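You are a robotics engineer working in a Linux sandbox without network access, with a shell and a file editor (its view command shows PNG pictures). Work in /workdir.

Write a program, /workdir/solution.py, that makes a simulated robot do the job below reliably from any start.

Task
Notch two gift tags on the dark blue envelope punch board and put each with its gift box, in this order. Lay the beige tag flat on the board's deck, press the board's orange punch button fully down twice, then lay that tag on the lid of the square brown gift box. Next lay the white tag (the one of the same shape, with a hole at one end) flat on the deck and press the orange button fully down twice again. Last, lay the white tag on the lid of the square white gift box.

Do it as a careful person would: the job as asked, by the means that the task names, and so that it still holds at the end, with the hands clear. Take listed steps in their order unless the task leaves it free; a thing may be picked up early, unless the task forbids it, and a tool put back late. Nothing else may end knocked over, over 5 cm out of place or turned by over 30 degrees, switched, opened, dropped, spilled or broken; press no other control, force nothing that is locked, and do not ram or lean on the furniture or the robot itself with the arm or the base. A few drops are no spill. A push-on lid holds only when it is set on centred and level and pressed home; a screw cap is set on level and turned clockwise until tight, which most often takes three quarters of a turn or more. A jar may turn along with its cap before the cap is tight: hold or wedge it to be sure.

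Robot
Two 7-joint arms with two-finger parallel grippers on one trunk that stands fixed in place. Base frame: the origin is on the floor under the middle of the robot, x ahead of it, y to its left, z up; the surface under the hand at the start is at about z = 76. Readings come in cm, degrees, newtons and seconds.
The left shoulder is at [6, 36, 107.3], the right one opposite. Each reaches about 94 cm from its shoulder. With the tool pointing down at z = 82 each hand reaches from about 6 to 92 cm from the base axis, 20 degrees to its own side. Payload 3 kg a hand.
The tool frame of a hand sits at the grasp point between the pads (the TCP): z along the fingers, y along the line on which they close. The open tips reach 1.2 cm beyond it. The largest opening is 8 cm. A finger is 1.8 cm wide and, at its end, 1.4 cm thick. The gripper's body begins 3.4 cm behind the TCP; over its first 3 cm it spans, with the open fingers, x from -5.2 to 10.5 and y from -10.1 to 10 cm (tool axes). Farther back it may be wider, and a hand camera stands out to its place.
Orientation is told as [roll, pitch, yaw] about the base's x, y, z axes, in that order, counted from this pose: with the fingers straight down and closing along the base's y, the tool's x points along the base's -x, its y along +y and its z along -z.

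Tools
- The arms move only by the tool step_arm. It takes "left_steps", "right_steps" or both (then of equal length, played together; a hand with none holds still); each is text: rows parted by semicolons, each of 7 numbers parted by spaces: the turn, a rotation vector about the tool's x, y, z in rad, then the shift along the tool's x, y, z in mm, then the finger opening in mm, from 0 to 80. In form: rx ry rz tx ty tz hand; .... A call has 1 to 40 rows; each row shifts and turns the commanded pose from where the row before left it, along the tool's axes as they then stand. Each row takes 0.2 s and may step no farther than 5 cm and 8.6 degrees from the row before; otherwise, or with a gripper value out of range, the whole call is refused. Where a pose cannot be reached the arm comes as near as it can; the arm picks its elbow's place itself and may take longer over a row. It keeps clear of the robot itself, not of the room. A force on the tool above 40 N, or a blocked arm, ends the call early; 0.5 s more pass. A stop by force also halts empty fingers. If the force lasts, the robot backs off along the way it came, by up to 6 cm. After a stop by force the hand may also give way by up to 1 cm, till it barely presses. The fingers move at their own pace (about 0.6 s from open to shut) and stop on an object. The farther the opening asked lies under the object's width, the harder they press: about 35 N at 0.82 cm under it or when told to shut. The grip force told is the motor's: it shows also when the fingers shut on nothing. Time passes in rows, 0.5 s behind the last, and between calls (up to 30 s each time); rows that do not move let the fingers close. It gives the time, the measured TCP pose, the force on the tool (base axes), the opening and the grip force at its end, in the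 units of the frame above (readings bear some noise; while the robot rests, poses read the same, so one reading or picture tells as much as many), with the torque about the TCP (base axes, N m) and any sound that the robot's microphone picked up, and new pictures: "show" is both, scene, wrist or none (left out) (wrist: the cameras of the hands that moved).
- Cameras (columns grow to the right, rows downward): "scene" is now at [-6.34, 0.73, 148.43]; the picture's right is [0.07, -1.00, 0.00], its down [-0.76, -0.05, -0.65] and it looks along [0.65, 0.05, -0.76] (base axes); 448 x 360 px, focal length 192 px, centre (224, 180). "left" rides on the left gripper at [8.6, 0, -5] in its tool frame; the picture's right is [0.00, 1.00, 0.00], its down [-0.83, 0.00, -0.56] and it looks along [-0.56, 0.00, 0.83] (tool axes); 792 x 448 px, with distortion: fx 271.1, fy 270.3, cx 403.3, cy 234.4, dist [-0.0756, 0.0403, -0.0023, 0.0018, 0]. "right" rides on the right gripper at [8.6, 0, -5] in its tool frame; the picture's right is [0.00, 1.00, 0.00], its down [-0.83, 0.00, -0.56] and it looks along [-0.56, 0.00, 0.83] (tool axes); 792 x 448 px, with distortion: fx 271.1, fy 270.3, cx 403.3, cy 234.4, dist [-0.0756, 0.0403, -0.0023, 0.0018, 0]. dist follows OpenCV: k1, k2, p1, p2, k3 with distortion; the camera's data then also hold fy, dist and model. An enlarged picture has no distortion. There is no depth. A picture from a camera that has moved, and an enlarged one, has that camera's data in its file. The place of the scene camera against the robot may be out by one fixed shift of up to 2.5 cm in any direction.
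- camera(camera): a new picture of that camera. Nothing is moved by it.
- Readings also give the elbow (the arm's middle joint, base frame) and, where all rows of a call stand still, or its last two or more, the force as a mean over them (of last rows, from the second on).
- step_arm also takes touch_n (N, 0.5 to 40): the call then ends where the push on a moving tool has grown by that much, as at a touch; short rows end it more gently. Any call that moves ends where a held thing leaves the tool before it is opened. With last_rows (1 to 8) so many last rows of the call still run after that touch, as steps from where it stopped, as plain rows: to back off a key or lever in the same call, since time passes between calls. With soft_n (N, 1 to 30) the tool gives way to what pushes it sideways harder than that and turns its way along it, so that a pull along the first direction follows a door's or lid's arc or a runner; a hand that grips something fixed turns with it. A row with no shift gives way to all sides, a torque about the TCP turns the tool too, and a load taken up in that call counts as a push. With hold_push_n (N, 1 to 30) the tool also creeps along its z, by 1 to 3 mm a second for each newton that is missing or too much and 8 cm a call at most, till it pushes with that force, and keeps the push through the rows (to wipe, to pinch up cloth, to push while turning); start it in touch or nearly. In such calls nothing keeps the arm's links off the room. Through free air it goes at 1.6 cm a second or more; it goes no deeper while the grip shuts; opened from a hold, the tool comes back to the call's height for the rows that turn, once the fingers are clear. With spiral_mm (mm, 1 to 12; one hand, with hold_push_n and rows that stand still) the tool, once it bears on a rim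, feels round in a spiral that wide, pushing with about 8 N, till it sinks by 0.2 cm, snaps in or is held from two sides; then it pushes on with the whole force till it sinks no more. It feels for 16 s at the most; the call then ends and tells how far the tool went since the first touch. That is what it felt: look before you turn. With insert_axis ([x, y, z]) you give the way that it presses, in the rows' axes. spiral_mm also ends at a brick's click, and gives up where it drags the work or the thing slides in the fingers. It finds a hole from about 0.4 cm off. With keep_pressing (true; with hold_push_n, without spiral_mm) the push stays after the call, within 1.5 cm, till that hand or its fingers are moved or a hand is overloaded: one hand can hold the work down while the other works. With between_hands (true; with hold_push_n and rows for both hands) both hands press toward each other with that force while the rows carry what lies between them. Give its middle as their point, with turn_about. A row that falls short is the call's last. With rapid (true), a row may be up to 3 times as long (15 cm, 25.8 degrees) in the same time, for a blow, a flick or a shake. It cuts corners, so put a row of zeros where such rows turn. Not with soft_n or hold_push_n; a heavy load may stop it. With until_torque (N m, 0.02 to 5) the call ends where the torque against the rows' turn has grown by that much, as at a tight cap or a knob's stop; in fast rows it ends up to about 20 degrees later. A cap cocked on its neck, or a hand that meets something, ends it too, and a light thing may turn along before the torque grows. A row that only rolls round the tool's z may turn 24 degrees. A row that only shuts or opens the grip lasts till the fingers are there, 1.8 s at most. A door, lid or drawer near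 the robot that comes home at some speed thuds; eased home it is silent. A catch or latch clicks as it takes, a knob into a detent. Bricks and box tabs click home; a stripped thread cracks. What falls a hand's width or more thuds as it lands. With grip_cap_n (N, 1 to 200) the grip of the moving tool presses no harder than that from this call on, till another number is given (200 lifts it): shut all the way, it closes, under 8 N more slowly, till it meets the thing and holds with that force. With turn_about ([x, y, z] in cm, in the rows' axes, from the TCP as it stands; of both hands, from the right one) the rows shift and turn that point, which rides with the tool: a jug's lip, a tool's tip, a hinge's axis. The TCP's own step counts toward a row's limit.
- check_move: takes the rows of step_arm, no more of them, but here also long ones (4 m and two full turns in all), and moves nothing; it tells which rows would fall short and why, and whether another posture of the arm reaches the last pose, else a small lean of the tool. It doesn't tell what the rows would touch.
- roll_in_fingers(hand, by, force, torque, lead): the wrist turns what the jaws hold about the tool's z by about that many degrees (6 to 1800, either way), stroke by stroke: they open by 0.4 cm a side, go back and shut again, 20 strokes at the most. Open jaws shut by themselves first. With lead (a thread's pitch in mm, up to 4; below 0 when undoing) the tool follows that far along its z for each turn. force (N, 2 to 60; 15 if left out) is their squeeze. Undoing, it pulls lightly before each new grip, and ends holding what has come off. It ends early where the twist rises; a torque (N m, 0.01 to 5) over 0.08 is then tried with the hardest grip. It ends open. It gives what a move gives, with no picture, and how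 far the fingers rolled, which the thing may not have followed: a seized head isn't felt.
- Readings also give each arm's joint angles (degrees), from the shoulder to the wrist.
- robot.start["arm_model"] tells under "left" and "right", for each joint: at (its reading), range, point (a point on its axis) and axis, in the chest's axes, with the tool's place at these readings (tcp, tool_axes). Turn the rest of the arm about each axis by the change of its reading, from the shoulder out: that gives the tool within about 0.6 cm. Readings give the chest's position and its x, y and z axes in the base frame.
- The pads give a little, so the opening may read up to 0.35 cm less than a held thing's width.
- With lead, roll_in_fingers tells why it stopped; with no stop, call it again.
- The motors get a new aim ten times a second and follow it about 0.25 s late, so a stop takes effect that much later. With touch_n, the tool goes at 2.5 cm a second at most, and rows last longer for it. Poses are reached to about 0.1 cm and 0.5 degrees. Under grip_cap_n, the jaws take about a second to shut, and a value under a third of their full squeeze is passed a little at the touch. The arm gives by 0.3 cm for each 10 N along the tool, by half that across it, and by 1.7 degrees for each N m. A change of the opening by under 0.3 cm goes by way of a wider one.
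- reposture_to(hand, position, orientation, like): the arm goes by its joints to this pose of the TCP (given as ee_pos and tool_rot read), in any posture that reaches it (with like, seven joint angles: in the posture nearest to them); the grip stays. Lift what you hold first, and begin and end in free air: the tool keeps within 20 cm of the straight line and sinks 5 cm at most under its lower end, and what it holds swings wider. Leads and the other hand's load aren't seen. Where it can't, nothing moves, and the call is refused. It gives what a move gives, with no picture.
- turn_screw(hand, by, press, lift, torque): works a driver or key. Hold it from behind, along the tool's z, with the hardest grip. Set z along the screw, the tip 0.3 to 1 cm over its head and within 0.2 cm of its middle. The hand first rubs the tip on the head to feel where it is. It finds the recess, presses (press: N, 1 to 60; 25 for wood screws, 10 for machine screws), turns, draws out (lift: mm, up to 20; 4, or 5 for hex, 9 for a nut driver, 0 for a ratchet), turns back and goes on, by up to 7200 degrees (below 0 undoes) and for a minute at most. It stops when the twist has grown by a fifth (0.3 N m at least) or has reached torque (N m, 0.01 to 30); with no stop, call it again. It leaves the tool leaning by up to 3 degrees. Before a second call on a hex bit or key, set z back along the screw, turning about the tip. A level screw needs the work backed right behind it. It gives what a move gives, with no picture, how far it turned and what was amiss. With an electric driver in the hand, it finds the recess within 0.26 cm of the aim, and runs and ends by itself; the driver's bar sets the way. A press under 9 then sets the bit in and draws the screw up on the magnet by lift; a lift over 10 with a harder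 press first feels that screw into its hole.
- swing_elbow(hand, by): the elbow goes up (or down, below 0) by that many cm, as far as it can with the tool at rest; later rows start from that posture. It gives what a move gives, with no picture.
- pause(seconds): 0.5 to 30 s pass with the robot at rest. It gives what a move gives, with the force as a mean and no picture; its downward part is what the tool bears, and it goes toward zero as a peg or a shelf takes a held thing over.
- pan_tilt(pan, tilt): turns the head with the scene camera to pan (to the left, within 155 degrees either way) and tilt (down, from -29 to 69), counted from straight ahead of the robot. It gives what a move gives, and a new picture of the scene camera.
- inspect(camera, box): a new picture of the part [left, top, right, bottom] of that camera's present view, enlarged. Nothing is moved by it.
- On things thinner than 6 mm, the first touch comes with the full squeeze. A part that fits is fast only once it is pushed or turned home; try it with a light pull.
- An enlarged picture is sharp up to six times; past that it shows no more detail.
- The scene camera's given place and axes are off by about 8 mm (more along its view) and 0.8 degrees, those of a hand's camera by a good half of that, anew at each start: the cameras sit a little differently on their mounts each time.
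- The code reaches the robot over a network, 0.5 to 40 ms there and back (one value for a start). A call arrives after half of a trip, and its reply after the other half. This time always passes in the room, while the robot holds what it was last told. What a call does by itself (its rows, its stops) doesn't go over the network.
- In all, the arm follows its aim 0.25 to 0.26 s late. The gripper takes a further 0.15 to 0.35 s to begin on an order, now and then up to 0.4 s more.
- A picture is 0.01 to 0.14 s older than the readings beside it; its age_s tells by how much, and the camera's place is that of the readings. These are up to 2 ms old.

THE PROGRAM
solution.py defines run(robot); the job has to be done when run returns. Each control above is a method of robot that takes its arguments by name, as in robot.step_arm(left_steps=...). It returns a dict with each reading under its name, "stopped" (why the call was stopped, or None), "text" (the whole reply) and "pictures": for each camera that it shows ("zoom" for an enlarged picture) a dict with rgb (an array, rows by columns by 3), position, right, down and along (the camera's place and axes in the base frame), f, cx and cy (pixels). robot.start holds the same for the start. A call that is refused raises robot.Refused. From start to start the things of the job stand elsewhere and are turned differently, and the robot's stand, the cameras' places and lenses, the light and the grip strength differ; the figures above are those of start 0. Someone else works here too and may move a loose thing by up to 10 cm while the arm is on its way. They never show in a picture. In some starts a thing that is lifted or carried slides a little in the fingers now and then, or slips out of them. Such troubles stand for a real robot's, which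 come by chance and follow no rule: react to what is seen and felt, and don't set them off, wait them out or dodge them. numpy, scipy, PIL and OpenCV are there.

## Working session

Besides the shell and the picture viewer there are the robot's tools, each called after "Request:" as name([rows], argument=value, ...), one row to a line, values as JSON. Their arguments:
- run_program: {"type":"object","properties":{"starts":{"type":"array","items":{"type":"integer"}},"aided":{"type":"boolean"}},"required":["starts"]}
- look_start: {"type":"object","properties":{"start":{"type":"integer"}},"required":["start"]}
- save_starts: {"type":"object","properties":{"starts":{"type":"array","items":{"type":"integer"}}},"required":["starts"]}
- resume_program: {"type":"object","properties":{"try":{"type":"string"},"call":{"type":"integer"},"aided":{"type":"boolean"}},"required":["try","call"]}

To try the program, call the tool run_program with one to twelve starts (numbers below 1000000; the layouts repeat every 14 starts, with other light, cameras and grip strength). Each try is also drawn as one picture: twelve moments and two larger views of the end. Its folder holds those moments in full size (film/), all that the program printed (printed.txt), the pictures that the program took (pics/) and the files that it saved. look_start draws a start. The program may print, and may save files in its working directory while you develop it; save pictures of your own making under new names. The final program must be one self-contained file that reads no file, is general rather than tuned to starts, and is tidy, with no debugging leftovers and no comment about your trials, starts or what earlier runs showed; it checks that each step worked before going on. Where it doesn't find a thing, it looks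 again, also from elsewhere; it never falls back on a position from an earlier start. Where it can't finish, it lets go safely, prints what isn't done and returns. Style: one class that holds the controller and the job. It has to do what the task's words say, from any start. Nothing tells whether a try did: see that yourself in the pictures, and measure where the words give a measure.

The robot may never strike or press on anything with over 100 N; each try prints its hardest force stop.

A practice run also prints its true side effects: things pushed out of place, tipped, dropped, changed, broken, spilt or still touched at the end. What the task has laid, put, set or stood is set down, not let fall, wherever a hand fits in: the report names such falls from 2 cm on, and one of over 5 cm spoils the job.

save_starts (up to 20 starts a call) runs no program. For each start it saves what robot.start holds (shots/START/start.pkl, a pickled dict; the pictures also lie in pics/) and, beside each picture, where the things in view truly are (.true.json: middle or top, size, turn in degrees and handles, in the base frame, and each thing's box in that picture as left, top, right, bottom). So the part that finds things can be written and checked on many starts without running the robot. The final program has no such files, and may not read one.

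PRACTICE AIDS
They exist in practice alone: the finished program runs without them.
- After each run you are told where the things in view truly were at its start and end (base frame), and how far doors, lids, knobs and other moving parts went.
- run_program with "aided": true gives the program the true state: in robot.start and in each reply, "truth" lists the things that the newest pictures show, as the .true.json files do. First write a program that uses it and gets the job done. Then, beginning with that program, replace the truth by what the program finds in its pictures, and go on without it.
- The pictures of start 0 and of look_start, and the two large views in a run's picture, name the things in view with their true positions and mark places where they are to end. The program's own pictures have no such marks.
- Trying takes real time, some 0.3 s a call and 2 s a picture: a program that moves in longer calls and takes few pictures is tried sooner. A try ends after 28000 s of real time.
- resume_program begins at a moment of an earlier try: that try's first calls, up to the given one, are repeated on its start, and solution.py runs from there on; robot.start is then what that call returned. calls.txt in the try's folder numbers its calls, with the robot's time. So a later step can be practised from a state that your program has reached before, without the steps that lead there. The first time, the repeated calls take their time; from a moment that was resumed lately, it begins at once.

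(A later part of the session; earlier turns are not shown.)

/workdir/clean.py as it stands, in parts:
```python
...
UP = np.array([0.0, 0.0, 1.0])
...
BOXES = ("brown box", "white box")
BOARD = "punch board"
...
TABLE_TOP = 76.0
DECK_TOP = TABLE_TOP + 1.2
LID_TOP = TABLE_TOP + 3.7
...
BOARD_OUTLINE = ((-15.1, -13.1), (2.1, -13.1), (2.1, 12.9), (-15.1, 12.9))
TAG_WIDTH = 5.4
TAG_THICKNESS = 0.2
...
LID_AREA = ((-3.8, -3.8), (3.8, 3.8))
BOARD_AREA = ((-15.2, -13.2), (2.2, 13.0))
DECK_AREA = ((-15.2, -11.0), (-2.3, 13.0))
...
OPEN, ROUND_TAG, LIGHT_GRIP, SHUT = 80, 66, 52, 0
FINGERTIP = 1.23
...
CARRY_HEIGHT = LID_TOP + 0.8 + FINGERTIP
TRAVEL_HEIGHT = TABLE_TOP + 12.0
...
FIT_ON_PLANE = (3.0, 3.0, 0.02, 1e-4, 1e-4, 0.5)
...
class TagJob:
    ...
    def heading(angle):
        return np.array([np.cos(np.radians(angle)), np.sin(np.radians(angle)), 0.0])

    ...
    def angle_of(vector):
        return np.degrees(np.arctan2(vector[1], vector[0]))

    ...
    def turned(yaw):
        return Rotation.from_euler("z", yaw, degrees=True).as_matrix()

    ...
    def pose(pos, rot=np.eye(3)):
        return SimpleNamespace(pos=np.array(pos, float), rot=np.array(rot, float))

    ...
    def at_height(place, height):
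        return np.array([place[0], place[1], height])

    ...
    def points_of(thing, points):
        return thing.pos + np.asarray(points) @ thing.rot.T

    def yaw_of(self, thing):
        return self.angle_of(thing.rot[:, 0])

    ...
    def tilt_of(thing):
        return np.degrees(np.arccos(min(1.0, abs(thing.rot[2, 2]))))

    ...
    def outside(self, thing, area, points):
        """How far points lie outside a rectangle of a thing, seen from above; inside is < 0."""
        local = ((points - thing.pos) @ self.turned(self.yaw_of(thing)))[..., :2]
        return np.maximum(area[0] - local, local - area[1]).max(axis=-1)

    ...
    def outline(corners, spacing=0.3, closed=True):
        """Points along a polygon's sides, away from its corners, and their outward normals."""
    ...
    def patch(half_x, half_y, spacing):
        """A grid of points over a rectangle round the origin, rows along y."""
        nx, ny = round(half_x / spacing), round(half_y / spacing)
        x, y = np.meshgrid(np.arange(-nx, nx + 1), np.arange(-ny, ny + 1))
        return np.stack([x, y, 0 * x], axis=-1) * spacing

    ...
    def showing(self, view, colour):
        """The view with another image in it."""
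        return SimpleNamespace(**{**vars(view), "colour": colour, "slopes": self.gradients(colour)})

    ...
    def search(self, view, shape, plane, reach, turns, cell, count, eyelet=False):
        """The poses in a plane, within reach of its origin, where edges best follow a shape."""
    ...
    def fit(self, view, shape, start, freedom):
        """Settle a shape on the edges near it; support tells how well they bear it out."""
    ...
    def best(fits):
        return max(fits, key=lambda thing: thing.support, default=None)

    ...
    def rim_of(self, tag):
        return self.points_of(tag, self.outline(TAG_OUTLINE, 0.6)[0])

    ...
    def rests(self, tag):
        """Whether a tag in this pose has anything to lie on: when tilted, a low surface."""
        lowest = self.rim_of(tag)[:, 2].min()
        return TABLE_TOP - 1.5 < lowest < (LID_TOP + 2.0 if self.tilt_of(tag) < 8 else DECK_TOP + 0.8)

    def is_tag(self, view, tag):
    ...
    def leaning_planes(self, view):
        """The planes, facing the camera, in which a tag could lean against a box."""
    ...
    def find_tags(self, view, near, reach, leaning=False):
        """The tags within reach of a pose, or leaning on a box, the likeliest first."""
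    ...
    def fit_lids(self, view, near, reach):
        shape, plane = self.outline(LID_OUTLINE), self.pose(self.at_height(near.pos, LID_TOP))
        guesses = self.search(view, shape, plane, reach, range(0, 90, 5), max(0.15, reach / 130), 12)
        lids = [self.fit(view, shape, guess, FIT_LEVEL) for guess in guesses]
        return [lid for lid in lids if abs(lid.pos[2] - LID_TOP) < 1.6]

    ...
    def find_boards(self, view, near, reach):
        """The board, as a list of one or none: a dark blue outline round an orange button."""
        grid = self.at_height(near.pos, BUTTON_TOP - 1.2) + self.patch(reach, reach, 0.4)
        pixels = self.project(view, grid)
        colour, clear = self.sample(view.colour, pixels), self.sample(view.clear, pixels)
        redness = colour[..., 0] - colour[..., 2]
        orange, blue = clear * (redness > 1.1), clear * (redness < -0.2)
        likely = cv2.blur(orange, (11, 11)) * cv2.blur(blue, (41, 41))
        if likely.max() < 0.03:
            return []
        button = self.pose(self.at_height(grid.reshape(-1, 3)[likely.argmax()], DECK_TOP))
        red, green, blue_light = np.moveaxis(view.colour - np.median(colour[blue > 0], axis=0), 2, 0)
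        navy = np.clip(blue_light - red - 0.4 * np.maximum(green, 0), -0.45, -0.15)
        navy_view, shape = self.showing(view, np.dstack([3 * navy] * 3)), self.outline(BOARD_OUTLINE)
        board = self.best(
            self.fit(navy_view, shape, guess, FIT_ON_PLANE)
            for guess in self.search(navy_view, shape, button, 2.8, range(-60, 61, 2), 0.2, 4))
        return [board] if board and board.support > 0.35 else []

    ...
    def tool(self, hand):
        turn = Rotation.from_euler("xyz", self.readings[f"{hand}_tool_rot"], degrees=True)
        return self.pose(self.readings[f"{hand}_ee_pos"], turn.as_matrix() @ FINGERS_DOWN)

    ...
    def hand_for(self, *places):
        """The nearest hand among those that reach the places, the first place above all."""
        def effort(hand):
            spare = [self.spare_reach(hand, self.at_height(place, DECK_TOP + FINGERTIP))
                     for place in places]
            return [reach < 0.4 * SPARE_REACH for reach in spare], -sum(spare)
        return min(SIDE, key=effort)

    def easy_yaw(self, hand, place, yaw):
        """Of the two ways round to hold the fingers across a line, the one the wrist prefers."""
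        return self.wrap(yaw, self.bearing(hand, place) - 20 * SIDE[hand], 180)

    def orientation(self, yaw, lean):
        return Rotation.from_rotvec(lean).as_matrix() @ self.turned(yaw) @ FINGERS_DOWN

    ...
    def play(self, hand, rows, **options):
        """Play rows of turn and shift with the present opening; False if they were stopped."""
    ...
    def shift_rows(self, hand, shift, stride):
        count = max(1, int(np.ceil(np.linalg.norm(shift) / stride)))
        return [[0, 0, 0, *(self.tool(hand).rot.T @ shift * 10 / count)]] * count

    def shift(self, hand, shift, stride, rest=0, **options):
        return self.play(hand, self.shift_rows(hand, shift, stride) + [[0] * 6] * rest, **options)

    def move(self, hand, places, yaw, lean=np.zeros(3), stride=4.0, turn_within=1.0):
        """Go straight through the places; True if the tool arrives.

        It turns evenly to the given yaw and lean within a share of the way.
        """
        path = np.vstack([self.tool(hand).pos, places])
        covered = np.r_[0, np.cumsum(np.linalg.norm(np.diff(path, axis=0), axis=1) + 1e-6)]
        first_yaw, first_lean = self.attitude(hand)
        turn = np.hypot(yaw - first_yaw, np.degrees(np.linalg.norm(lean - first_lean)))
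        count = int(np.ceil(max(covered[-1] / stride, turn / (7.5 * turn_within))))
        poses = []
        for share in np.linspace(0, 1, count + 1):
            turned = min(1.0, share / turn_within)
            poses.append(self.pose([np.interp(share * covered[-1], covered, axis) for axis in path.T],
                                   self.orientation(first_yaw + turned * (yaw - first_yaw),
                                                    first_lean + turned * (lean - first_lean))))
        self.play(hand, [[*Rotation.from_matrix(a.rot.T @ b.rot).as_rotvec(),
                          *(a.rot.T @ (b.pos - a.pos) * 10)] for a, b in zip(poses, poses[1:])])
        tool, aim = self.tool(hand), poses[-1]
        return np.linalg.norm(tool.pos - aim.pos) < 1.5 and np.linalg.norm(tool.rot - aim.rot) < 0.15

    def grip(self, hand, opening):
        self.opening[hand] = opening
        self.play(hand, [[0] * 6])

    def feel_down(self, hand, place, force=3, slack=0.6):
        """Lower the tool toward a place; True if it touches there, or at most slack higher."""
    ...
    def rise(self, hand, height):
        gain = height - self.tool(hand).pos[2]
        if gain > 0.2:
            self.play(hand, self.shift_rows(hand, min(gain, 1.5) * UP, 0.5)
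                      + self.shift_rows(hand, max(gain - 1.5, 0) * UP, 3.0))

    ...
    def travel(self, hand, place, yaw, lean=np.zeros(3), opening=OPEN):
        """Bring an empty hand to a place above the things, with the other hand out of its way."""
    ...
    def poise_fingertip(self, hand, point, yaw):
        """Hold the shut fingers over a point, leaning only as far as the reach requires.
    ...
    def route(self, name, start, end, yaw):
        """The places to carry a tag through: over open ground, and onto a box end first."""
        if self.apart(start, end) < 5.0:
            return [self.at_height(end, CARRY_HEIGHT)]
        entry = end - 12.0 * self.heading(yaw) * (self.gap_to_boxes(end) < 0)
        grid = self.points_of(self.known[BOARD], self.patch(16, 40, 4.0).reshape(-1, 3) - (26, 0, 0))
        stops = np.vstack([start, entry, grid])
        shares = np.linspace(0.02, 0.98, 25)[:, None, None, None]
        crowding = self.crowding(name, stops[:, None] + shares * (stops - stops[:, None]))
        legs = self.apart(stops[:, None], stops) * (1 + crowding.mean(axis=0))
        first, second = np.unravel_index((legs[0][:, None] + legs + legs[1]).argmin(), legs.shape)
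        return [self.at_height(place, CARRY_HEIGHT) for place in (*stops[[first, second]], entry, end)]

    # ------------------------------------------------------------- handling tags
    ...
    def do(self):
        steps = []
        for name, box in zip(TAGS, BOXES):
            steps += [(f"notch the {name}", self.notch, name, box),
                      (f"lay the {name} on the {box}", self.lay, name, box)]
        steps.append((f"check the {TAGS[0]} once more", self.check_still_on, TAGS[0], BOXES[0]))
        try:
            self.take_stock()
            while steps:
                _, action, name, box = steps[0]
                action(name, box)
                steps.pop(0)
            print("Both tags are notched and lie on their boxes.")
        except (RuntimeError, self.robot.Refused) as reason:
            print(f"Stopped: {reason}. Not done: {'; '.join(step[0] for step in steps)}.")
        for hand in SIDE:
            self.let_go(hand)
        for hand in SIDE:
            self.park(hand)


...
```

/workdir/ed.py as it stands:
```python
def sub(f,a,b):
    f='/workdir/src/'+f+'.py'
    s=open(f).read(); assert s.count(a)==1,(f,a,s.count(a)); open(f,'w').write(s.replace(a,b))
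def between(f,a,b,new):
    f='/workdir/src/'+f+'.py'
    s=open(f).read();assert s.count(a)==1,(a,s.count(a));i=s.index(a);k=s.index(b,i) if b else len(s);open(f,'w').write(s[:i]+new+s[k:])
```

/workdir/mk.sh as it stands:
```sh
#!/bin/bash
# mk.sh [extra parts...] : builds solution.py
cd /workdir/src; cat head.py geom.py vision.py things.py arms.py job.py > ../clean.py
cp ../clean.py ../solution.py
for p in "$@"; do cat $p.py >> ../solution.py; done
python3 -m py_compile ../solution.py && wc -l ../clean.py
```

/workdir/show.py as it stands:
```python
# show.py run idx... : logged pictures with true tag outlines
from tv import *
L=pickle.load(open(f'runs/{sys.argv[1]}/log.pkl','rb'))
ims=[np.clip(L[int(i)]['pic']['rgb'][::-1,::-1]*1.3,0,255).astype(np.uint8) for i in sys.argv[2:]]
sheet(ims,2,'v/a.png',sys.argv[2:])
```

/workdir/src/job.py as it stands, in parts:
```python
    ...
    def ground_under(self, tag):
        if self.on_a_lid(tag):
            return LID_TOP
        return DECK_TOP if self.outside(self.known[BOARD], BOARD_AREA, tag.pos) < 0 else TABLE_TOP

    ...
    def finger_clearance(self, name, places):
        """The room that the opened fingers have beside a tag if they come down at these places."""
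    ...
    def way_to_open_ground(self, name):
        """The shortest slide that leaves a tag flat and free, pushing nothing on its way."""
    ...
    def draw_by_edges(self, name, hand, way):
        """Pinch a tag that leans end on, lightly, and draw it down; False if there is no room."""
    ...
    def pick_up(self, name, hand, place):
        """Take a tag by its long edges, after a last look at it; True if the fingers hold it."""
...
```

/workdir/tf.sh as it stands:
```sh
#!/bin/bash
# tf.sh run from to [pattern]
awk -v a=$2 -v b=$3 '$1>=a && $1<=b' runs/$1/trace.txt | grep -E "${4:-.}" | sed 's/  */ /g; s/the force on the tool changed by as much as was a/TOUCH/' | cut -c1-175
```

```bash
cd /workdir && ./tf.sh 013_start5 45 140 "LOOK|touch_n|hold_push|=> (way)|slide" | head -40; echo; ./tf.sh 013_start5 288 400 "LOOK|touch_n|hold_push|=> (way|find)|slide" | head -40
```

```text
 47.2 LOOK 6 [([65.4, -1.0, 76.9], -160.0, 10), ([60.2, 7.2, 76.1], 112.0, 0)]
 47.2 slide_free beige tag
 47.2 => way_to_open_ground [-10. 1. 0.]
 60.2 . r 44 [62.44, -1.1, 77.82] [0.1, 0.1, 0.2] F [0.7, 0.4, 0.7] w 0.01 [ 6 99 -6 37 35] {'touch_n': 2} TOUCH 
 72.3 . r 55 [52.33, -0.15, 77.23] [0.1, 0.0, 0.3] F [4.0, -2.1, 6.4] w 0.01 [ 6 118 -7 27 42] {'hold_push_n': 4} 
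 76.3 LOOK 7 [([64.3, -0.8, 76.8], -160.0, 9), ([60.2, 7.2, 76.1], 112.0, 0)]
 80.6 LOOK 8 [([64.3, -0.8, 76.8], -160.0, 9), ([60.2, 7.2, 76.1], 112.0, 0)]
 80.6 slide_free beige tag
 80.6 => way_to_open_ground [-9. 0. 0.]
 93.3 . r 43 [61.3, -0.74, 77.77] [0.0, -0.3, -2.7] F [0.1, 0.0, 0.2] w 0.01 [ 4 101 -5 36 38] {'touch_n': 2} TOUCH 
 104.2 . r 49 [52.43, -0.85, 77.22] [0.0, -0.4, -2.7] F [3.2, -2.8, 5.6] w 0.01 [ 4 119 -6 26 44] {'hold_push_n': 4} 
 107.5 LOOK 9 [([62.8, -0.7, 76.7], -159.0, 7), ([60.2, 7.2, 76.1], 112.0, 0)]
 110.6 LOOK 10 [([62.8, -0.7, 76.7], -159.0, 7), ([60.2, 7.2, 76.1], 112.0, 0)]
 110.6 slide_free beige tag
 110.6 => way_to_open_ground [-7. 0. 0.]
 122.2 . r 43 [59.75, -0.51, 77.71] [-0.2, 0.3, -6.6] F [-0.2, 0.4, 1.0] w 0.01 [ 3 104 -4 35 42] {'touch_n': 2} TOUCH 
 130.6 . r 39 [52.75, -0.39, 77.37] [-0.2, 0.2, -6.6] F [0.5, -1.5, 3.5] w 0.01 [ 3 117 -4 28 47] {'hold_push_n': 4} 
 133.8 LOOK 11 [([57.6, -0.6, 76.1], -160.0, 0), ([59.8, 7.8, 76.1], 109.0, 0)]
 138.2 LOOK 12 [([57.6, -0.6, 76.1], -160.0, 0), ([59.8, 7.8, 76.1], 109.0, 0)]

 292.7 LOOK 24 [([48.9, -13.9, 78.3], -123.0, 33), ([59.7, 8.4, 76.1], 108.0, 0)]
 292.7 => find [<[ 48.87 -14.02 78.36] y-123 t31 sup0.97 see1.00 eye0.97>]
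 292.7 slide_free beige tag
 292.7 => way_to_open_ground [-7. 0. 0.]
 304.0 . r 48 [46.12, -14.02, 78.41] [-0.2, 0.0, 1.0] F [0.0, -0.5, 1.1] w 0.01 [ 9 144 -12 16 37] {'touch_n': 2} TOUCH 
 312.3 . r 39 [39.18, -14.22, 77.23] [-0.1, -0.1, 1.0] F [2.5, -1.7, 7.3] w 0.01 [ 6 154 -15 8 43] {'hold_push_n': 4} 
 316.4 LOOK 25 [([48.8, -13.9, 78.3], -123.0, 32), ([59.7, 8.4, 76.1], 108.0, 0)]
 316.4 => find [<[ 48.73 -14. 78.41] y-123 t31 sup0.97 see1.00 eye0.74>]
 319.2 LOOK 26 [([48.8, -13.9, 78.3], -123.0, 32), ([59.7, 8.4, 76.1], 108.0, 0)]
 319.2 => find [<[ 48.78 -14.01 78.43] y-122 t31 sup0.97 see1.00 eye0.82>]
 319.2 slide_free beige tag
 319.2 => way_to_open_ground [-7. 0. 0.]
 330.8 . r 47 [46.07, -13.91, 78.41] [0.0, 0.1, 0.2] F [1.0, -0.9, -0.3] w 0.0 [ 8 144 -10 16 36] {'touch_n': 2} TOUCH 
 339.1 . r 39 [39.15, -13.93, 77.22] [0.0, 0.0, 0.2] F [3.0, -1.7, 2.9] w 0.0 [ 6 154 -12 8 42] {'hold_push_n': 4} 
 343.2 LOOK 27 [([48.7, -13.8, 78.2], -120.0, 31), ([59.7, 8.4, 76.1], 108.0, 0)]
 343.2 => find [<[ 48.6 -13.88 78.27] y-120 t30 sup0.97 see1.00 eye0.83>]
 346.5 LOOK 28 [([48.7, -13.8, 78.2], -120.0, 31), ([59.7, 8.4, 76.1], 108.0, 0)]
 346.5 => find [<[ 48.73 -13.89 78.31] y-120 t30 sup0.96 see1.00 eye0.79>]
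 346.5 slide_free beige tag
 346.5 => way_to_open_ground [-7. 0. 0.]
 357.8 . r 47 [46.22, -13.93, 78.56] [0.3, 0.2, -0.6] F [0.3, -0.3, -0.5] w 0.03 [ 7 144 -8 16 35] {'touch_n': 2} TOUCH 
 366.1 . r 39 [39.18, -13.89, 77.22] [0.0, 0.1, -0.3] F [2.0, -1.9, 4.0] w 0.03 [ 5 154 -10 8 41] {'hold_push_n': 4} 
 370.4 LOOK 29 [([48.6, -13.7, 78.1], -119.0, 30), ([59.7, 8.4, 76.1], 108.0, 0)]
 370.4 => find [<[ 48.47 -13.79 78.23] y-118 t29 sup0.98 see1.00 eye0.85>]
 374.0 LOOK 30 [([48.6, -13.7, 78.1], -119.0, 30), ([59.7, 8.4, 76.1], 108.0, 0)]
 374.0 => find [<[ 48.56 -13.74 78.18] y-118 t28 sup0.97 see1.00 eye0.80>]
 374.0 slide_free beige tag
 374.0 => way_to_open_ground [-7. 0. 0.]
 386.6 . r 46 [45.85, -13.86, 78.35] [-0.1, 0.0, 0.7] F [-0.6, 0.4, -0.4] w 0.0 [ 6 144 -8 15 34] {'touch_n': 2} TOUCH 
 395.0 . r 39 [38.82, -13.96, 77.25] [-0.1, 0.0, 0.6] F [4.5, -1.9, 3.0] w 0.0 [ 4 154 -9 8 40] {'hold_push_n': 4} 
 399.2 LOOK 31 [([48.5, -13.6, 78.1], -118.0, 30), ([59.7, 8.4, 76.1], 108.0, 0)]
 399.2 => find [<[ 48.44 -13.75 78.23] y-118 t29 sup0.97 see1.00 eye0.83>]
```

```bash
cd /workdir && cat > /tmp/e.py <<'EOF'
import sys; sys.path.insert(0,'/workdir')
from ed import *
between('job','    def draw_by_edges(self, name, hand, way):','    def pick_up(self','''    def draw_by_edges(self, name, hand, way):
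        """Pinch a tag that leans end on, lightly, and draw it down; False if there is no room."""
        tag = self.known[name]
        slope, cant = tag.rot[2, :2]
        along = np.linspace(np.clip(4.5 - 2.0 / abs(slope), 0.0, 2.2), 3.2, 6) * -np.sign(slope)
        points = tag.pos + np.outer(along, tag.rot[:, 0])
        points = points[self.finger_clearance(name, points) > 0.1]
        if not len(points):
            return False
        tips = max(points[0][2] - 1.1 - abs(cant) * TAG_WIDTH / 2, TABLE_TOP + 0.1)
        place = self.at_height(points[0], tips + FINGERTIP)
        yaw = self.easy_yaw(hand, place, self.angle_of(tag.rot[:, 1]) + 90)
        self.travel(hand, place + 12 * UP, yaw, opening=ROUND_TAG + 6)
        self.move(hand, self.at_height(place, CARRY_HEIGHT + 1.0), yaw)
        self.shift(hand, place - self.tool(hand).pos, 0.15, touch_n=2)
        if self.tool(hand).pos[2] > place[2] + 0.8:
            return False
        self.grip(hand, LIGHT_GRIP * np.sqrt(1 - cant ** 2))
        end = self.at_height(place + way, TABLE_TOP + FINGERTIP + 0.3)
        self.shift(hand, end - self.tool(hand).pos, 0.4, touch_n=12)
        self.grip(hand, ROUND_TAG)
        return True

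    def sweep(self, hand, point, facing, way, force):
        """Set the shut fingers down at a point and move them along, bearing down lightly."""
        place = self.poise_fingertip(hand, point, self.easy_yaw(hand, point, self.angle_of(facing)))
        if self.feel_down(hand, place, 2, slack=1.5):
            self.play(hand, [[0] * 6] * 4 + self.shift_rows(hand, way, 0.2), hold_push_n=force)

    def slide_free(self, name):
        """Bring a tag that can't be taken as it lies to open ground.

        A flat tag is drawn under a fingertip. One that hangs over the deck's edge is pushed off
        it from behind. One that leans on a box is drawn by its edges, or else by its foot.
        """
        tag, way = self.known[name], self.way_to_open_ground(name)
        hand, rim = self.hand_for(tag.pos, tag.pos + way), self.rim_of(tag)
        ahead = way / np.linalg.norm(way)
        behind = tag.pos - (((tag.pos - rim) @ ahead).max() + 1.6) * ahead
        if self.tilt_of(tag) < 4:
            facing = min((self.known[box].pos - tag.pos for box in BOXES), key=np.linalg.norm)
            self.sweep(hand, self.at_height(tag.pos, self.ground_under(tag)), facing, way, 4)
        elif rim[:, 2].max() < LID_TOP - 0.7 and self.outside(self.known[BOARD], DECK_AREA, behind) < -0.5:
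            self.sweep(hand, self.at_height(behind, DECK_TOP), ahead, way + ahead, 2)
        elif abs(tag.rot[2, 0]) < 0.1 or not self.draw_by_edges(name, hand, way):
            foot = rim[rim[:, 2] < rim[:, 2].min() + 0.3].mean(axis=0)
            self.sweep(hand, foot, -tag.rot[:, 2], way, 4)
        self.rise(hand, TRAVEL_HEIGHT)
        self.known[name] = self.pose(self.at_height(tag.pos + 0.8 * way, TABLE_TOP),
                                     self.turned(self.yaw_of(tag)))

''')
EOF
python3 /tmp/e.py && cat > src/cases.py <<'EOF'
W, B, O = 'white box', 'brown box', 'white tag'
CASES = {0: [(BOARD, -17, 1, 20), (BOARD, -15.5, 3, -10), (BOARD, -16, -2, 85), (BOARD, -16.5, 2, -45)],
         5: [(BOARD, -17, 1, 20), (BOARD, -16, -2, 60), (B, -5.0, 3.5, 20), (B, -4.6, 0, 50)]}
EOF
./mk.sh debug ids cases drops debug_run
```

```text
1058 ../clean.py
```

Request:
run_program(starts=[0,5], aided=true)

```text
start 0: the program ran to its end; ended at 486 s after 195 calls; force stops 0; side effects: none; picture: runs/014_start0/film.png
truly, at the start (base frame, cm): chipboard tag middle [54.1, 9.9, 76.1], turned 116.0 degrees; punch board deck top [74.0, 0.3, 77.2], turned -90.0 degrees; orange punch button middle [82.5, -1.7, 79.1], slid to -0.0 (shut 0.0, open 0.8); brown gift box lid top [55.0, -14.0, 79.7], turned -90.0 degrees; chipboard tag middle [55.1, 22.4, 76.1], turned -168.0 degrees; white gift box lid top [55.0, -27.0, 79.7], turned -90.0 degrees; card square middle [70.4, 33.5, 76.3]; gift box lid middle [55.0, -27.0, 78.9], turned -90.0 degrees; gift box middle [55.0, -27.0, 77.7], turned -90.0 degrees; craft mat middle [78.1, 31.5, 76.1], turned -86.0 degrees; gift box lid middle [55.0, -14.0, 78.9], turned -90.0 degrees; circle punch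 lever middle [69.7, -32.6, 80.2], turned to -0.0 degrees (shut 0.0, open 7.0); gift box middle [55.0, -14.0, 77.7], turned -90.0 degrees; ruler middle [79.0, 45.5, 76.1], turned 2.0 degrees; card square middle [84.4, 35.1, 76.3]; kitchen scale tare button middle [66.8, 57.9, 77.9], slid to -0.0 (shut 0.0, open 0.2)
truly, at the end (base frame, cm): chipboard tag middle [73.5, -0.9, 77.3], turned -90.0 degrees; punch board deck top [73.7, 0.4, 77.2], turned -90.0 degrees; orange punch button middle [82.1, -1.6, 79.1], slid to -0.0 (shut 0.0, open 0.8); brown gift box lid top [55.0, -14.0, 79.7], turned -90.0 degrees; chipboard tag middle [55.1, 22.4, 76.1], turned -168.0 degrees; white gift box lid top [55.0, -27.0, 79.7], turned -90.0 degrees; gift box lid middle [55.0, -27.0, 78.9], turned -90.0 degrees; gift box middle [55.0, -27.0, 77.7], turned -90.0 degrees; card square middle [50.0, 55.0, 76.0]; gift box lid middle [55.0, -14.0, 78.9], turned -90.0 degrees; gift box middle [55.0, -14.0, 77.7], turned -90.0 degrees; circle punch lever middle [69.7, -32.6, 80.2], turned to -0.0 degrees (shut 0.0, open 7.0); heart punch lever middle [70.4, -43.5, 80.3], turned to -0.0 degrees (shut 0.0, open 7.0); circle punch middle [70.3, -32.5, 77.5], turned -86.0 degrees; card square middle [70.4, 33.5, 76.3]; heart punch middle [70.8, -43.5, 77.5], turned -95.0 degrees
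truly, parts that move: orange punch button slides from 0 (shut) to 8 (open) mm: -0 at the start, -0 to -0 on the way, -0 at the end; circle punch lever turns from 0 (shut) to 7 (open) degrees: -0 at the start, -0 to -0 on the way, -0 at the end; kitchen scale tare button slides from 0 (shut) to 2 (open) mm: -0 at the start, -0 to -0 on the way, -0 at the end; heart punch lever turns from 0 (shut) to 7 (open) degrees: -0 at the start, -0 to -0 on the way, -0 at the end; flower embosser lever turns from 0 (shut) to 7 (open) degrees: -0 at the start, -0 to -0 on the way, -0 at the end
('punch board', -17, 1, 20) ok looks 4 11 94s [([65.7, -0.8, 77.0], -160.0, 11)] ['42 no-set_down', '53 slide_free']
('punch board', -15.5, 3, -10) ok looks 11 17 70s [] ['131 no-set_down']
('punch board', -16, -2, 85) ok looks 17 28 148s [([66.3, -3.7, 77.0], 86.0, 18)] ['200 no-set_down', '203 no-find', '251 slide_free', '280 slide_free']
('punch board', -16.5, 2, -45) ok looks 28 38 153s [([65.9, 0.2, 77.0], -45.0, 11)] ['350 no-set_down', '361 slide_free', '416 no-pick_up', '418 slide_free']
t 485.5 looks 38 []

start 5: the program ran to its end; ended at 480 s after 217 calls; force stops 0; side effects: none; picture: runs/014_start5/film.png
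truly, at the start (base frame, cm): chipboard tag middle [51.2, -1.4, 76.1], turned -79.0 degrees; punch board deck top [74.0, 0.3, 77.2], turned -90.0 degrees; orange punch button middle [82.5, -1.7, 79.1], slid to -0.0 (shut 0.0, open 0.8); brown gift box lid top [55.0, -14.0, 79.7], turned -90.0 degrees; chipboard tag middle [60.2, 7.2, 76.1], turned 112.0 degrees; white gift box lid top [55.0, -27.0, 79.7], turned -90.0 degrees; gift box lid middle [55.0, -27.0, 78.9], turned -90.0 degrees; gift box middle [55.0, -27.0, 77.7], turned -90.0 degrees; circle punch lever middle [69.7, -32.6, 80.2], turned to -0.0 degrees (shut 0.0, open 7.0); gift box lid middle [55.0, -14.0, 78.9], turned -90.0 degrees; gift box middle [55.0, -14.0, 77.7], turned -90.0 degrees; heart punch lever middle [70.4, -43.4, 80.3], turned to -0.0 degrees (shut 0.0, open 7.0); circle punch middle [70.4, -32.5, 77.5], turned -86.0 degrees; heart punch middle [70.9, -43.5, 77.5], turned -95.0 degrees; flower embosser lever middle [71.3, -55.1, 80.8], turned to -0.0 degrees (shut 0.0, open 7.0); card square middle [70.4, 33.6, 76.3]
truly, at the end (base frame, cm): chipboard tag middle [55.0, -14.0, 79.8], turned -180.0 degrees; punch board deck top [73.8, 0.4, 77.2], turned -90.0 degrees; orange punch button middle [82.2, -1.7, 79.1], slid to -0.0 (shut 0.0, open 0.8); brown gift box lid top [55.1, -14.0, 79.7], turned -90.0 degrees; chipboard tag middle [59.6, 8.2, 76.1], turned 101.0 degrees; white gift box lid top [55.0, -27.0, 79.7], turned -90.0 degrees; gift box lid middle [55.0, -27.0, 78.9], turned -90.0 degrees; gift box middle [55.0, -27.0, 77.7], turned -90.0 degrees; card square middle [50.0, 55.0, 76.0]; gift box lid middle [55.1, -14.0, 78.9], turned -90.0 degrees; gift box middle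 [55.0, -14.0, 77.7], turned -90.0 degrees; circle punch lever middle [69.7, -32.6, 80.2], turned to -0.0 degrees (shut 0.0, open 7.0); heart punch lever middle [70.4, -43.4, 80.3], turned to -0.0 degrees (shut 0.0, open 7.0); card square middle [70.4, 33.6, 76.3]; circle punch middle [70.4, -32.5, 77.5], turned -86.0 degrees; heart punch middle [70.9, -43.5, 77.5], turned -95.0 degrees
truly, parts that move: orange punch button slides from 0 (shut) to 8 (open) mm: -0 at the start, -0 to -0 on the way, -0 at the end; circle punch lever turns from 0 (shut) to 7 (open) degrees: -0 at the start, -0 to -0 on the way, -0 at the end; heart punch lever turns from 0 (shut) to 7 (open) degrees: -0 at the start, -0 to -0 on the way, -0 at the end; flower embosser lever turns from 0 (shut) to 7 (open) degrees: -0 at the start, -0 to -0 on the way, -0 at the end; kitchen scale tare button slides from 0 (shut) to 2 (open) mm: -0 at the start, -0 to -0 on the way, -0 at the end
('punch board', -17, 1, 20) ok looks 4 14 130s [([65.2, -1.1, 76.9], -160.0, 10)] ['38 no-set_down', '42 slide_free', '90 no-pick_up', '92 slide_free']
('punch board', -16, -2, 60) ok looks 14 24 132s [([66.3, -4.1, 77.1], -119.0, 14)] ['167 no-set_down', '170 no-find', '194 slide_free', '227 slide_free']
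('brown box', -5.0, 3.5, 20) ok looks 24 32 75s [([49.2, -10.4, 78.5], -156.0, 32)] ['300 no-sight_lid', '306 slide_free', '306 draw_by_edges']
('brown box', -4.6, 0, 50) ok looks 32 43 124s [([48.8, -13.9, 78.3], -121.0, 32)] ['373 no-sight_lid', '379 slide_free', '379 draw_by_edges', '405 slide_free', '405 draw_by_edges', '427 slide_free']
t 479.9 looks 43 []
```

```bash
cd /workdir && P="LOOK|touch_n|hold_push|=> (way|pick_up|grasp)|slide"; ./tf.sh 014_start0 198 312 "$P" | cut -c1-140 | head -30; echo; ./tf.sh 014_start0 360 450 "$P" | cut -c1-140| head -24; echo;  ./tf.sh 014_start5 42 120 "$P" | cut -c1-140| head -24
```

```text
 202.8 LOOK 19 [([66.3, -3.7, 77.0], 86.0, 18), ([55.1, 22.4, 76.1], -168.0, 0)]
 214.2 LOOK 20 [([66.3, -3.7, 77.0], 86.0, 18), ([55.1, 22.4, 76.1], -168.0, 0)]
 226.5 LOOK 21 [([66.3, -3.7, 77.0], 86.0, 18), ([55.1, 22.4, 76.1], -168.0, 0)]
 239.9 LOOK 22 [([66.3, -3.7, 77.0], 86.0, 18), ([55.1, 22.4, 76.1], -168.0, 0)]
 251.4 LOOK 23 [([66.3, -3.7, 77.0], 86.0, 18), ([55.1, 22.4, 76.1], -168.0, 0)]
 251.4 slide_free beige tag
 251.4 => way_to_open_ground [-7. 1. 0.]
 264.7 . r 36 [70.62, -4.35, 78.43] [0.0, -0.2, -7.7] F [-0.2, -0.7, 0.8] w 0.0 [-3 83 3 45 32] {'touch_n': 2} TOUCH 
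 274.7 . r 45 [62.51, -3.17, 77.63] [0.0, -0.2, -7.7] F [0.1, -0.4, -0.5] w 0.0 [ -3 102 3 35 36] {'hold_push_n': 2} 
 279.6 LOOK 24 [([63.2, -3.1, 76.3], 84.0, 4), ([55.1, 22.4, 76.1], -168.0, 0)]
 279.6 slide_free beige tag
 279.6 => way_to_open_ground [-4. 1. 0.]
 291.5 . r 42 [63.2, -3.19, 77.7] [0.0, -0.1, 52.3] F [-0.3, 0.2, 0.9] w 0.0 [ 6 100 -8 36 -18] {'touch_n': 2} TOUCH 
 297.0 . r 25 [59.2, -2.23, 77.37] [-0.1, -0.2, 52.3] F [0.1, -1.2, 3.2] w 0.0 [ 7 107 -8 32 -15] {'hold_push_n': 4} 
 300.4 LOOK 25 [([59.9, -2.2, 76.1], 84.0, 0), ([55.1, 22.4, 76.1], -168.0, 0)]
 300.4 => grasp_place [59.94 -2.24 77.23]
 304.6 LOOK 26 [([59.9, -2.2, 76.1], 84.0, 0), ([55.1, 22.4, 76.1], -168.0, 0)]

 361.1 LOOK 31 [([65.9, 0.2, 77.0], -45.0, 11), ([55.1, 22.4, 76.1], -168.0, 0)]
 361.1 slide_free beige tag
 361.1 => way_to_open_ground [-8. 0. 0.]
 379.3 . l 36 [71.72, 0.03, 78.43] [0.0, -0.2, 0.1] F [0.5, 1.0, 0.5] w 0.0 [ 8 71 -9 51 33] {'touch_n': 2} TOUCH 
 390.1 . l 49 [62.78, -0.03, 77.68] [0.0, 0.0, 0.1] F [1.9, 0.3, 1.3] w 0.0 [ 9 96 -10 38 38] {'hold_push_n': 2} 
 399.1 LOOK 32 [([61.6, 0.5, 76.3], -52.0, 3), ([55.1, 22.4, 76.1], -168.0, 0)]
 399.1 => grasp_place [61.69 0.35 77.23]
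 404.4 LOOK 33 [([61.6, 0.5, 76.3], -52.0, 3), ([55.1, 22.4, 76.1], -168.0, 0)]
 411.3 . r 37 [61.7, 0.41, 77.62] [-0.1, -0.2, 127.6] F [0.9, -0.7, -0.3] w 6.58 [ 15 98 -17 38 -84] {'touch_n': 3} TOUCH 
 416.5 => pick_up False
 417.7 LOOK 34 [([61.3, 0.2, 76.1], -54.0, 0), ([55.1, 22.4, 76.1], -168.0, 0)]
 417.7 => grasp_place [61.33 0.07 77.23]
 417.7 slide_free beige tag
 417.7 => way_to_open_ground [-3. 0. 0.]
 437.9 . l 43 [61.34, 0.11, 77.38] [-0.1, 0.0, -115.2] F [0.1, 0.2, -0.5] w 0.01 [ 6 100 -7 36 -78] {'touch_n': 2} TOUCH 
 442.2 . l 19 [58.3, 0.02, 77.39] [0.0, 0.1, -115.2] F [1.0, -0.7, 3.5] w 0.01 [ 6 106 -8 33 -76] {'hold_push_n': 4} 

 53.8 . r 38 [71.85, -1.72, 78.43] [-0.1, 0.0, -5.7] F [-0.3, -1.1, 0.6] w 0.01 [ 4 74 -4 50 35] {'touch_n': 2} TOUCH 
 66.9 . r 60 [60.69, -0.53, 77.4] [-0.1, 0.0, -5.7] F [1.7, 0.1, 2.8] w 0.01 [ 4 102 -5 35 42] {'hold_push_n': 2} 
 70.2 LOOK 7 [([60.3, -0.3, 76.1], -164.0, 0), ([60.1, 7.4, 76.1], 111.0, 0)]
 74.0 LOOK 8 [([60.3, -0.3, 76.1], -164.0, 0), ([60.1, 7.4, 76.1], 111.0, 0)]
 74.0 => grasp_place [60.23 -0.35 77.23]
 78.4 LOOK 9 [([60.3, -0.3, 76.1], -164.0, 0), ([60.1, 7.4, 76.1], 111.0, 0)]
 85.6 . r 37 [60.19, -0.51, 77.41] [-0.1, 0.1, 15.9] F [0.4, 0.0, -0.2] w 6.58 [ 7 103 -8 35 23] {'touch_n': 3} TOUCH 
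 90.4 => pick_up False
 91.7 LOOK 10 [([60.3, -0.3, 76.1], -164.0, 0), ([60.1, 7.4, 76.1], 110.0, 0)]
 91.7 slide_free beige tag
 91.7 => way_to_open_ground [-6. 0. 0.]
 103.9 . r 43 [60.39, -0.2, 77.38] [-0.3, 0.1, 68.4] F [0.2, 0.4, 0.4] w 0.0 [ 14 102 -17 36 -24] {'touch_n': 2} TOUCH 
 111.2 . r 34 [54.33, -0.08, 77.39] [-0.3, 0.1, 68.4] F [0.5, -0.3, 4.5] w 0.0 [ 14 114 -18 30 -20] {'hold_push_n': 4} 
 116.2 LOOK 11 [([55.2, -0.2, 76.1], -166.0, 0), ([59.6, 8.2, 76.1], 101.0, 0)]
 116.2 => grasp_place [55.11 -0.23 77.23]
```

```bash
cd /workdir && cat t12.py tv.py | head -60; python3 show.py 014_start0 19 23
```

```text
from tv import *
ns=build();j=make(ns)
L=pickle.load(open(f'runs/{sys.argv[1]}/log.pkl','rb'))
for i in map(int,sys.argv[2:]):
    e=L[i];j.camera_error=dict(e['cal']);j.known=e['known'];v=j.see(e)
    print(i,[(t['centre'],t['yaw'],t['tilt']) for t in e['truth'] if t['name']=='chipboard tag'])
    t0=time.time()
    for t in j.find_tags(v,j.known['beige tag'],14,True): print('   ',t.pos,'yaw %.0f tilt %.0f sup %.2f seen %.2f eye %.2f'%(j.yaw_of(t),j.tilt_of(t),t.support,t.seen,t.eyelet))
    print('    %.1fs'%(time.time()-t0))
# offline harness: plays logged pictures to the vision code
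import numpy as np,time,sys
from data import *
np.set_printoptions(precision=2,suppress=True,linewidth=200)
def build(parts=('head','geom','vision','things')):
    ns={};exec(''.join(open(f'src/{p}.py').read() for p in parts),ns);return ns
class Cam:
    start={}
    def camera(s,camera):return {'pictures':{camera:s.e['pic']}}
def make(ns):
    j=ns['TagJob'](Cam())
    j.tool=lambda h:j.pose(j.robot.e['pos'],j.robot.e['rot']);j.width=lambda h:j.robot.e['width']
    def see(e):
        j.robot.e=e;j.opening[e['hand']]=80 if e['width']>7.9 else 0
        return j.look(e['hand'])
    j.see=see
    return j
```

View /workdir/v/a.png

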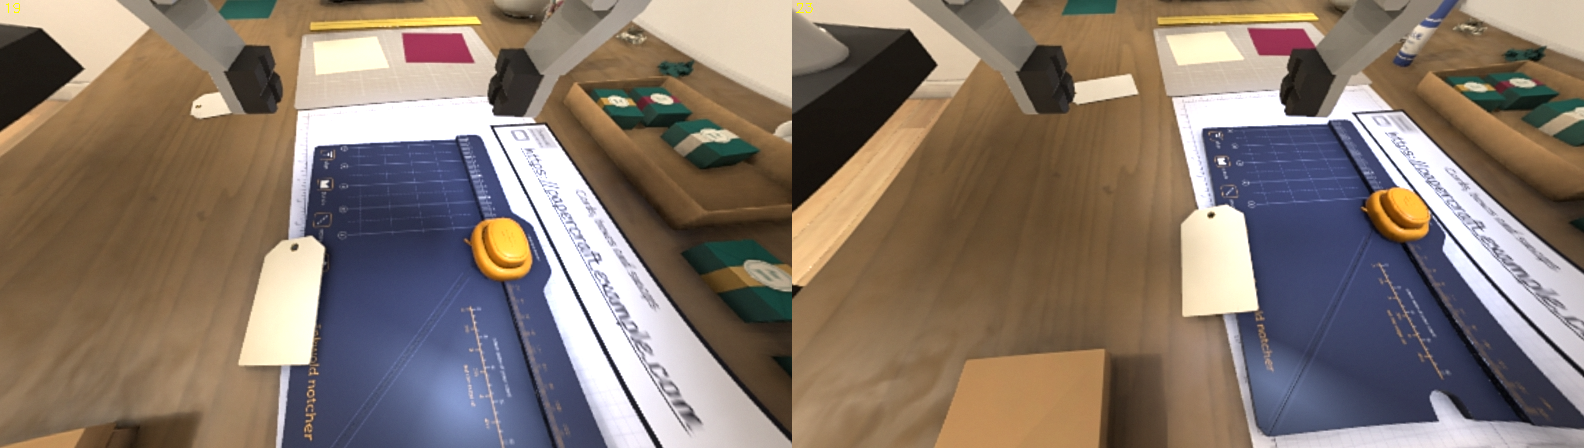

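```bash
cd /workdir && cat > /tmp/e.py <<'EOF'
import sys; sys.path.insert(0,'/workdir')
from ed import *
between('things','    def leaning_planes(self, view):','    def find_tags(self','''    def leaning_planes(self, view):
        """The planes, facing the camera, in which a tag could lean on a box or the board's edge."""
        board = self.known[BOARD]
        props = [(self.points_of(board, (BOARD_AREA[0][0], y, 0)), self.yaw_of(board) + 180, tilt)
                 for y, tilt in product((-9, 0, 9), (11, 19))]
        for name, side, tilt in product(BOXES, range(0, 360, 90), (27, 38, 52, 68)):
            box, yaw = self.known[name], self.yaw_of(self.known[name]) + side
            props.append((box.pos + LID_AREA[1][0] * self.heading(yaw), yaw, tilt))
        for edge, yaw, tilt in props:
            rot = Rotation.from_euler("yz", (tilt, yaw), degrees=True).as_matrix()
            slope = (edge[2] - TABLE_TOP) / np.sin(np.radians(tilt))
            middle = edge + TAG_THICKNESS * UP + (slope - 3.6) * rot[:, 0]
            sight = view.origin - middle
            if sight @ rot[:, 2] > 0.25 * np.linalg.norm(sight):
                yield self.pose(middle, rot)

''')
EOF
python3 /tmp/e.py; python3 t12.py 014_start0 19 20 21 22 23; ./tf.sh 014_start5 167 195 LOOK;  python3 t12.py 014_start5 16 17
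```

```text
19 [([66.3, -3.7, 77.0], 86.0, 18), ([55.1, 22.4, 76.1], -168.0, 0)]
    [66.38 -3.68 77.11] yaw 85 tilt 16 sup 0.95 seen 1.00 eye 0.71
    8.7s
20 [([66.3, -3.7, 77.0], 86.0, 18), ([55.1, 22.4, 76.1], -168.0, 0)]
    [65.27 -4.33 78.2 ] yaw 84 tilt 19 sup 0.88 seen 1.00 eye 0.20
    10.2s
21 [([66.3, -3.7, 77.0], 86.0, 18), ([55.1, 22.4, 76.1], -168.0, 0)]
    [65.49 -3.19 77.71] yaw 87 tilt 19 sup 0.91 seen 1.00 eye 0.10
    9.3s
22 [([66.3, -3.7, 77.0], 86.0, 18), ([55.1, 22.4, 76.1], -168.0, 0)]
    [65.99 -3.73 77.55] yaw 85 tilt 20 sup 0.92 seen 1.00 eye 0.38
    8.9s
23 [([66.3, -3.7, 77.0], 86.0, 18), ([55.1, 22.4, 76.1], -168.0, 0)]
    [66.27 -3.83 77.12] yaw 85 tilt 17 sup 0.94 seen 1.00 eye 0.79
    6.5s
 170.4 LOOK 16 [([66.3, -4.1, 77.1], -119.0, 14), ([59.6, 8.2, 76.1], 101.0, 0)]
 182.1 LOOK 17 [([66.3, -4.1, 77.1], -119.0, 14), ([59.6, 8.2, 76.1], 101.0, 0)]
 194.1 LOOK 18 [([66.3, -4.1, 77.1], -119.0, 14), ([59.6, 8.2, 76.1], 101.0, 0)]
16 [([66.3, -4.1, 77.1], -119.0, 14), ([59.6, 8.2, 76.1], 101.0, 0)]
    [59.71  8.03 76.15] yaw 102 tilt 0 sup 0.98 seen 1.00 eye 0.63
    6.1s
17 [([66.3, -4.1, 77.1], -119.0, 14), ([59.6, 8.2, 76.1], 101.0, 0)]
    [65.03 -4.65 78.07] yaw -120 tilt 15 sup 0.90 seen 1.00 eye 0.15
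    [58.77  7.6  76.63] yaw 101 tilt 1 sup 0.95 seen 1.00 eye 0.11
    9.1s
```

```bash
cd /workdir && cat t14.py; python3 t14.py 014_start5 16; python3 show.py 014_start5 16 18
```

```text
from tv import *
ns=build();j=make(ns)
L=pickle.load(open(f'runs/{sys.argv[1]}/log.pkl','rb'))
for i in map(int,sys.argv[2:]):
    e=L[i];j.camera_error=dict(e['cal']);j.known=e['known'];v=j.see(e)
    for T in [t for t in e['truth'] if t['name']=='chipboard tag']:
        t=j.fit_tag(v,j.pose(np.array(T['centre'])+(0,0,.1),j.turned(T['yaw'])))
        c=np.array([j.heading(a) for a in range(0,360,30)])
        prof=np.array([j.colours(v,t,ns['EYELET']+r*c).mean() for r in (0,.1,.2,.3,.4,.5,.65)])
        print(i,T['centre'],t.pos,'yaw %.0f tilt %.0f sup %.2f seen %.2f eye %.2f'%(j.yaw_of(t),j.tilt_of(t),t.support,t.seen,t.eyelet),j.is_plain(v,t),prof[-1]-prof)
16 [66.3, -4.1, 77.1] [66.46 -4.19 77.15] yaw -119 tilt 13 sup 0.93 seen 0.85 eye 0.00 True [1.42 1.32 0.82 0.26 0.06 0.01 0.  ]
16 [59.6, 8.2, 76.1] [59.7   8.06 76.12] yaw 102 tilt 0 sup 0.98 seen 1.00 eye 0.62 True [1.02 0.94 0.72 0.41 0.15 0.03 0.  ]
```

View /workdir/v/a.png

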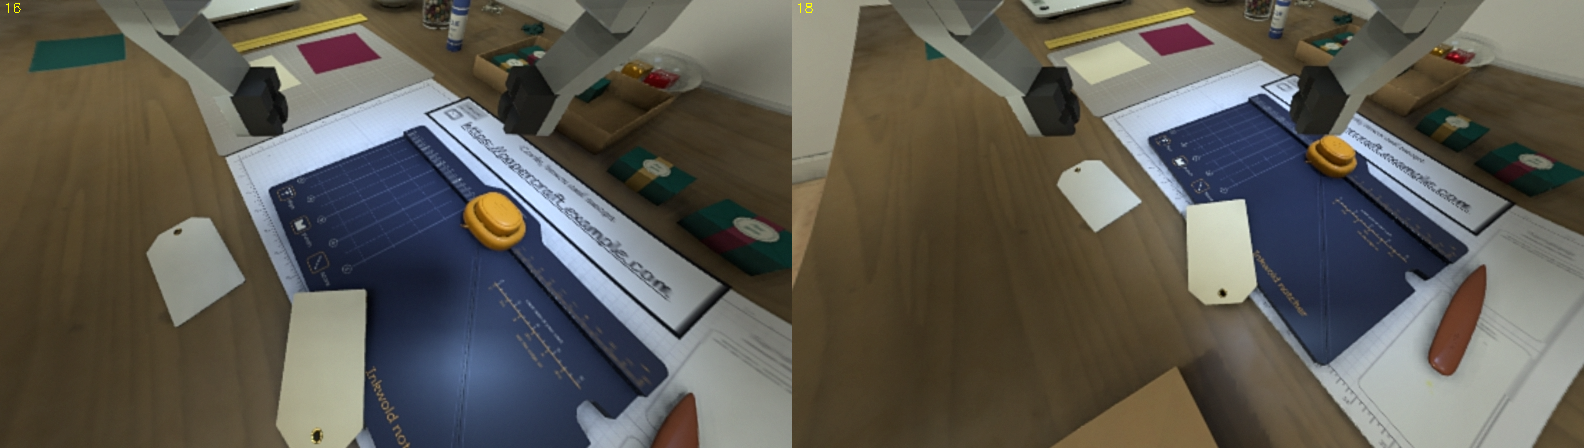

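```bash
cd /workdir && ./mk.sh && awk 'length>100 {print FILENAME":"FNR": "length}' src/{head,geom,vision,things,arms,job}.py; python3 - <<'EOF'
import re
s=open('/workdir/clean.py').read()
for n in set(re.findall(r'\b[A-Z][A-Z_]{2,}\b',s)):
    if len(re.findall(r'\b'+n+r'\b',s))==1: print('const once',n)
for n in re.findall(r'def (\w+)',s):
    if len(re.findall(r'\b'+n+r'\b',s))==1: print('def once',n)
EOF
python3 -m pyflakes clean.py 2>&1 | head
```

```text
1062 ../clean.py
src/things.py:56: 102
src/things.py:97: 101
src/things.py:133: 101
src/things.py:135: 101
src/arms.py:84: 102
src/arms.py:90: 101
src/job.py:177: 101
src/job.py:183: 103
src/job.py:229: 107
const once INTER_LINEAR
const once BORDER_REPLICATE
def once __init__
python3.13: No module named pyflakes
```

```bash
cd /workdir && cat > /tmp/e.py <<'EOF'
import sys; sys.path.insert(0,'/workdir')
from ed import *
sub('things','''        return TABLE_TOP - 1.5 < lowest < (LID_TOP + 2.0 if self.tilt_of(tag) < 8 else DECK_TOP + 0.8)
''','''        limit = LID_TOP + 2.0 if self.tilt_of(tag) < 8 else DECK_TOP + 0.8
        return TABLE_TOP - 1.5 < lowest < limit
''')
sub('things','''        guesses = self.search(view, shape, plane, reach, range(0, 90, 5), max(0.15, reach / 130), 12)
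''','''        cell = max(0.15, reach / 130)
        guesses = self.search(view, shape, plane, reach, range(0, 90, 5), cell, 12)
''')
between('things','        red, green, blue_light = np.moveaxis','        return [board] if','''        tint = view.colour - np.median(colour[blue > 0], axis=0)
        navy = np.clip(tint[..., 2] - tint[..., 0] - 0.4 * tint[..., 1].clip(0), -0.45, -0.15)
        view, shape = self.showing(view, np.dstack([3 * navy] * 3)), self.outline(BOARD_OUTLINE)
        guesses = self.search(view, shape, button, 2.8, range(-60, 61, 2), 0.2, 4)
        board = self.best(self.fit(view, shape, guess, FIT_ON_PLANE) for guess in guesses)
''')
between('arms','            poses.append(self.pose([np.interp','    def grip(self','''            place = [np.interp(share * covered[-1], covered, axis) for axis in path.T]
            poses.append(self.pose(place, self.orientation(
                first_yaw + turned * (yaw - first_yaw), first_lean + turned * (lean - first_lean))))
        self.play(hand, [[*Rotation.from_matrix(a.rot.T @ b.rot).as_rotvec(),
                          *(a.rot.T @ (b.pos - a.pos) * 10)] for a, b in zip(poses, poses[1:])])
        tool, aim = self.tool(hand), poses[-1]
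        return (np.linalg.norm(tool.pos - aim.pos) < 1.5
                and np.linalg.norm(tool.rot - aim.rot) < 0.15)

''')
sub('job','''        grid = self.points_of(self.known[BOARD], self.patch(16, 40, 4.0).reshape(-1, 3) - (26, 0, 0))
        stops = np.vstack([start, entry, grid])
''','''        grid = self.patch(16, 40, 4.0).reshape(-1, 3) - (26, 0, 0)
        stops = np.vstack([start, entry, self.points_of(self.known[BOARD], grid)])
''')
sub('job','''        return [self.at_height(place, CARRY_HEIGHT) for place in (*stops[[first, second]], entry, end)]
''','''        places = stops[first], stops[second], entry, end
        return [self.at_height(place, CARRY_HEIGHT) for place in places]
''')
sub('job','''        if self.tilt_of(tag) < 4:
            facing = min(''','''        deck_behind = self.outside(self.known[BOARD], DECK_AREA, behind) < -0.5
        if self.tilt_of(tag) < 4:
            facing = min(''')
sub('job','''        elif rim[:, 2].max() < LID_TOP - 0.7 and self.outside(self.known[BOARD], DECK_AREA, behind) < -0.5:''','''        elif deck_behind and rim[:, 2].max() < LID_TOP - 0.7:''')
sub('job','''        except (RuntimeError, self.robot.Refused) as reason:''','''        except Exception as reason:''')
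EOF
python3 /tmp/e.py && ./mk.sh debug debug_run && awk 'length>100 {print FILENAME":"FNR": "length}' clean.py
```

```text
1066 ../clean.py
```

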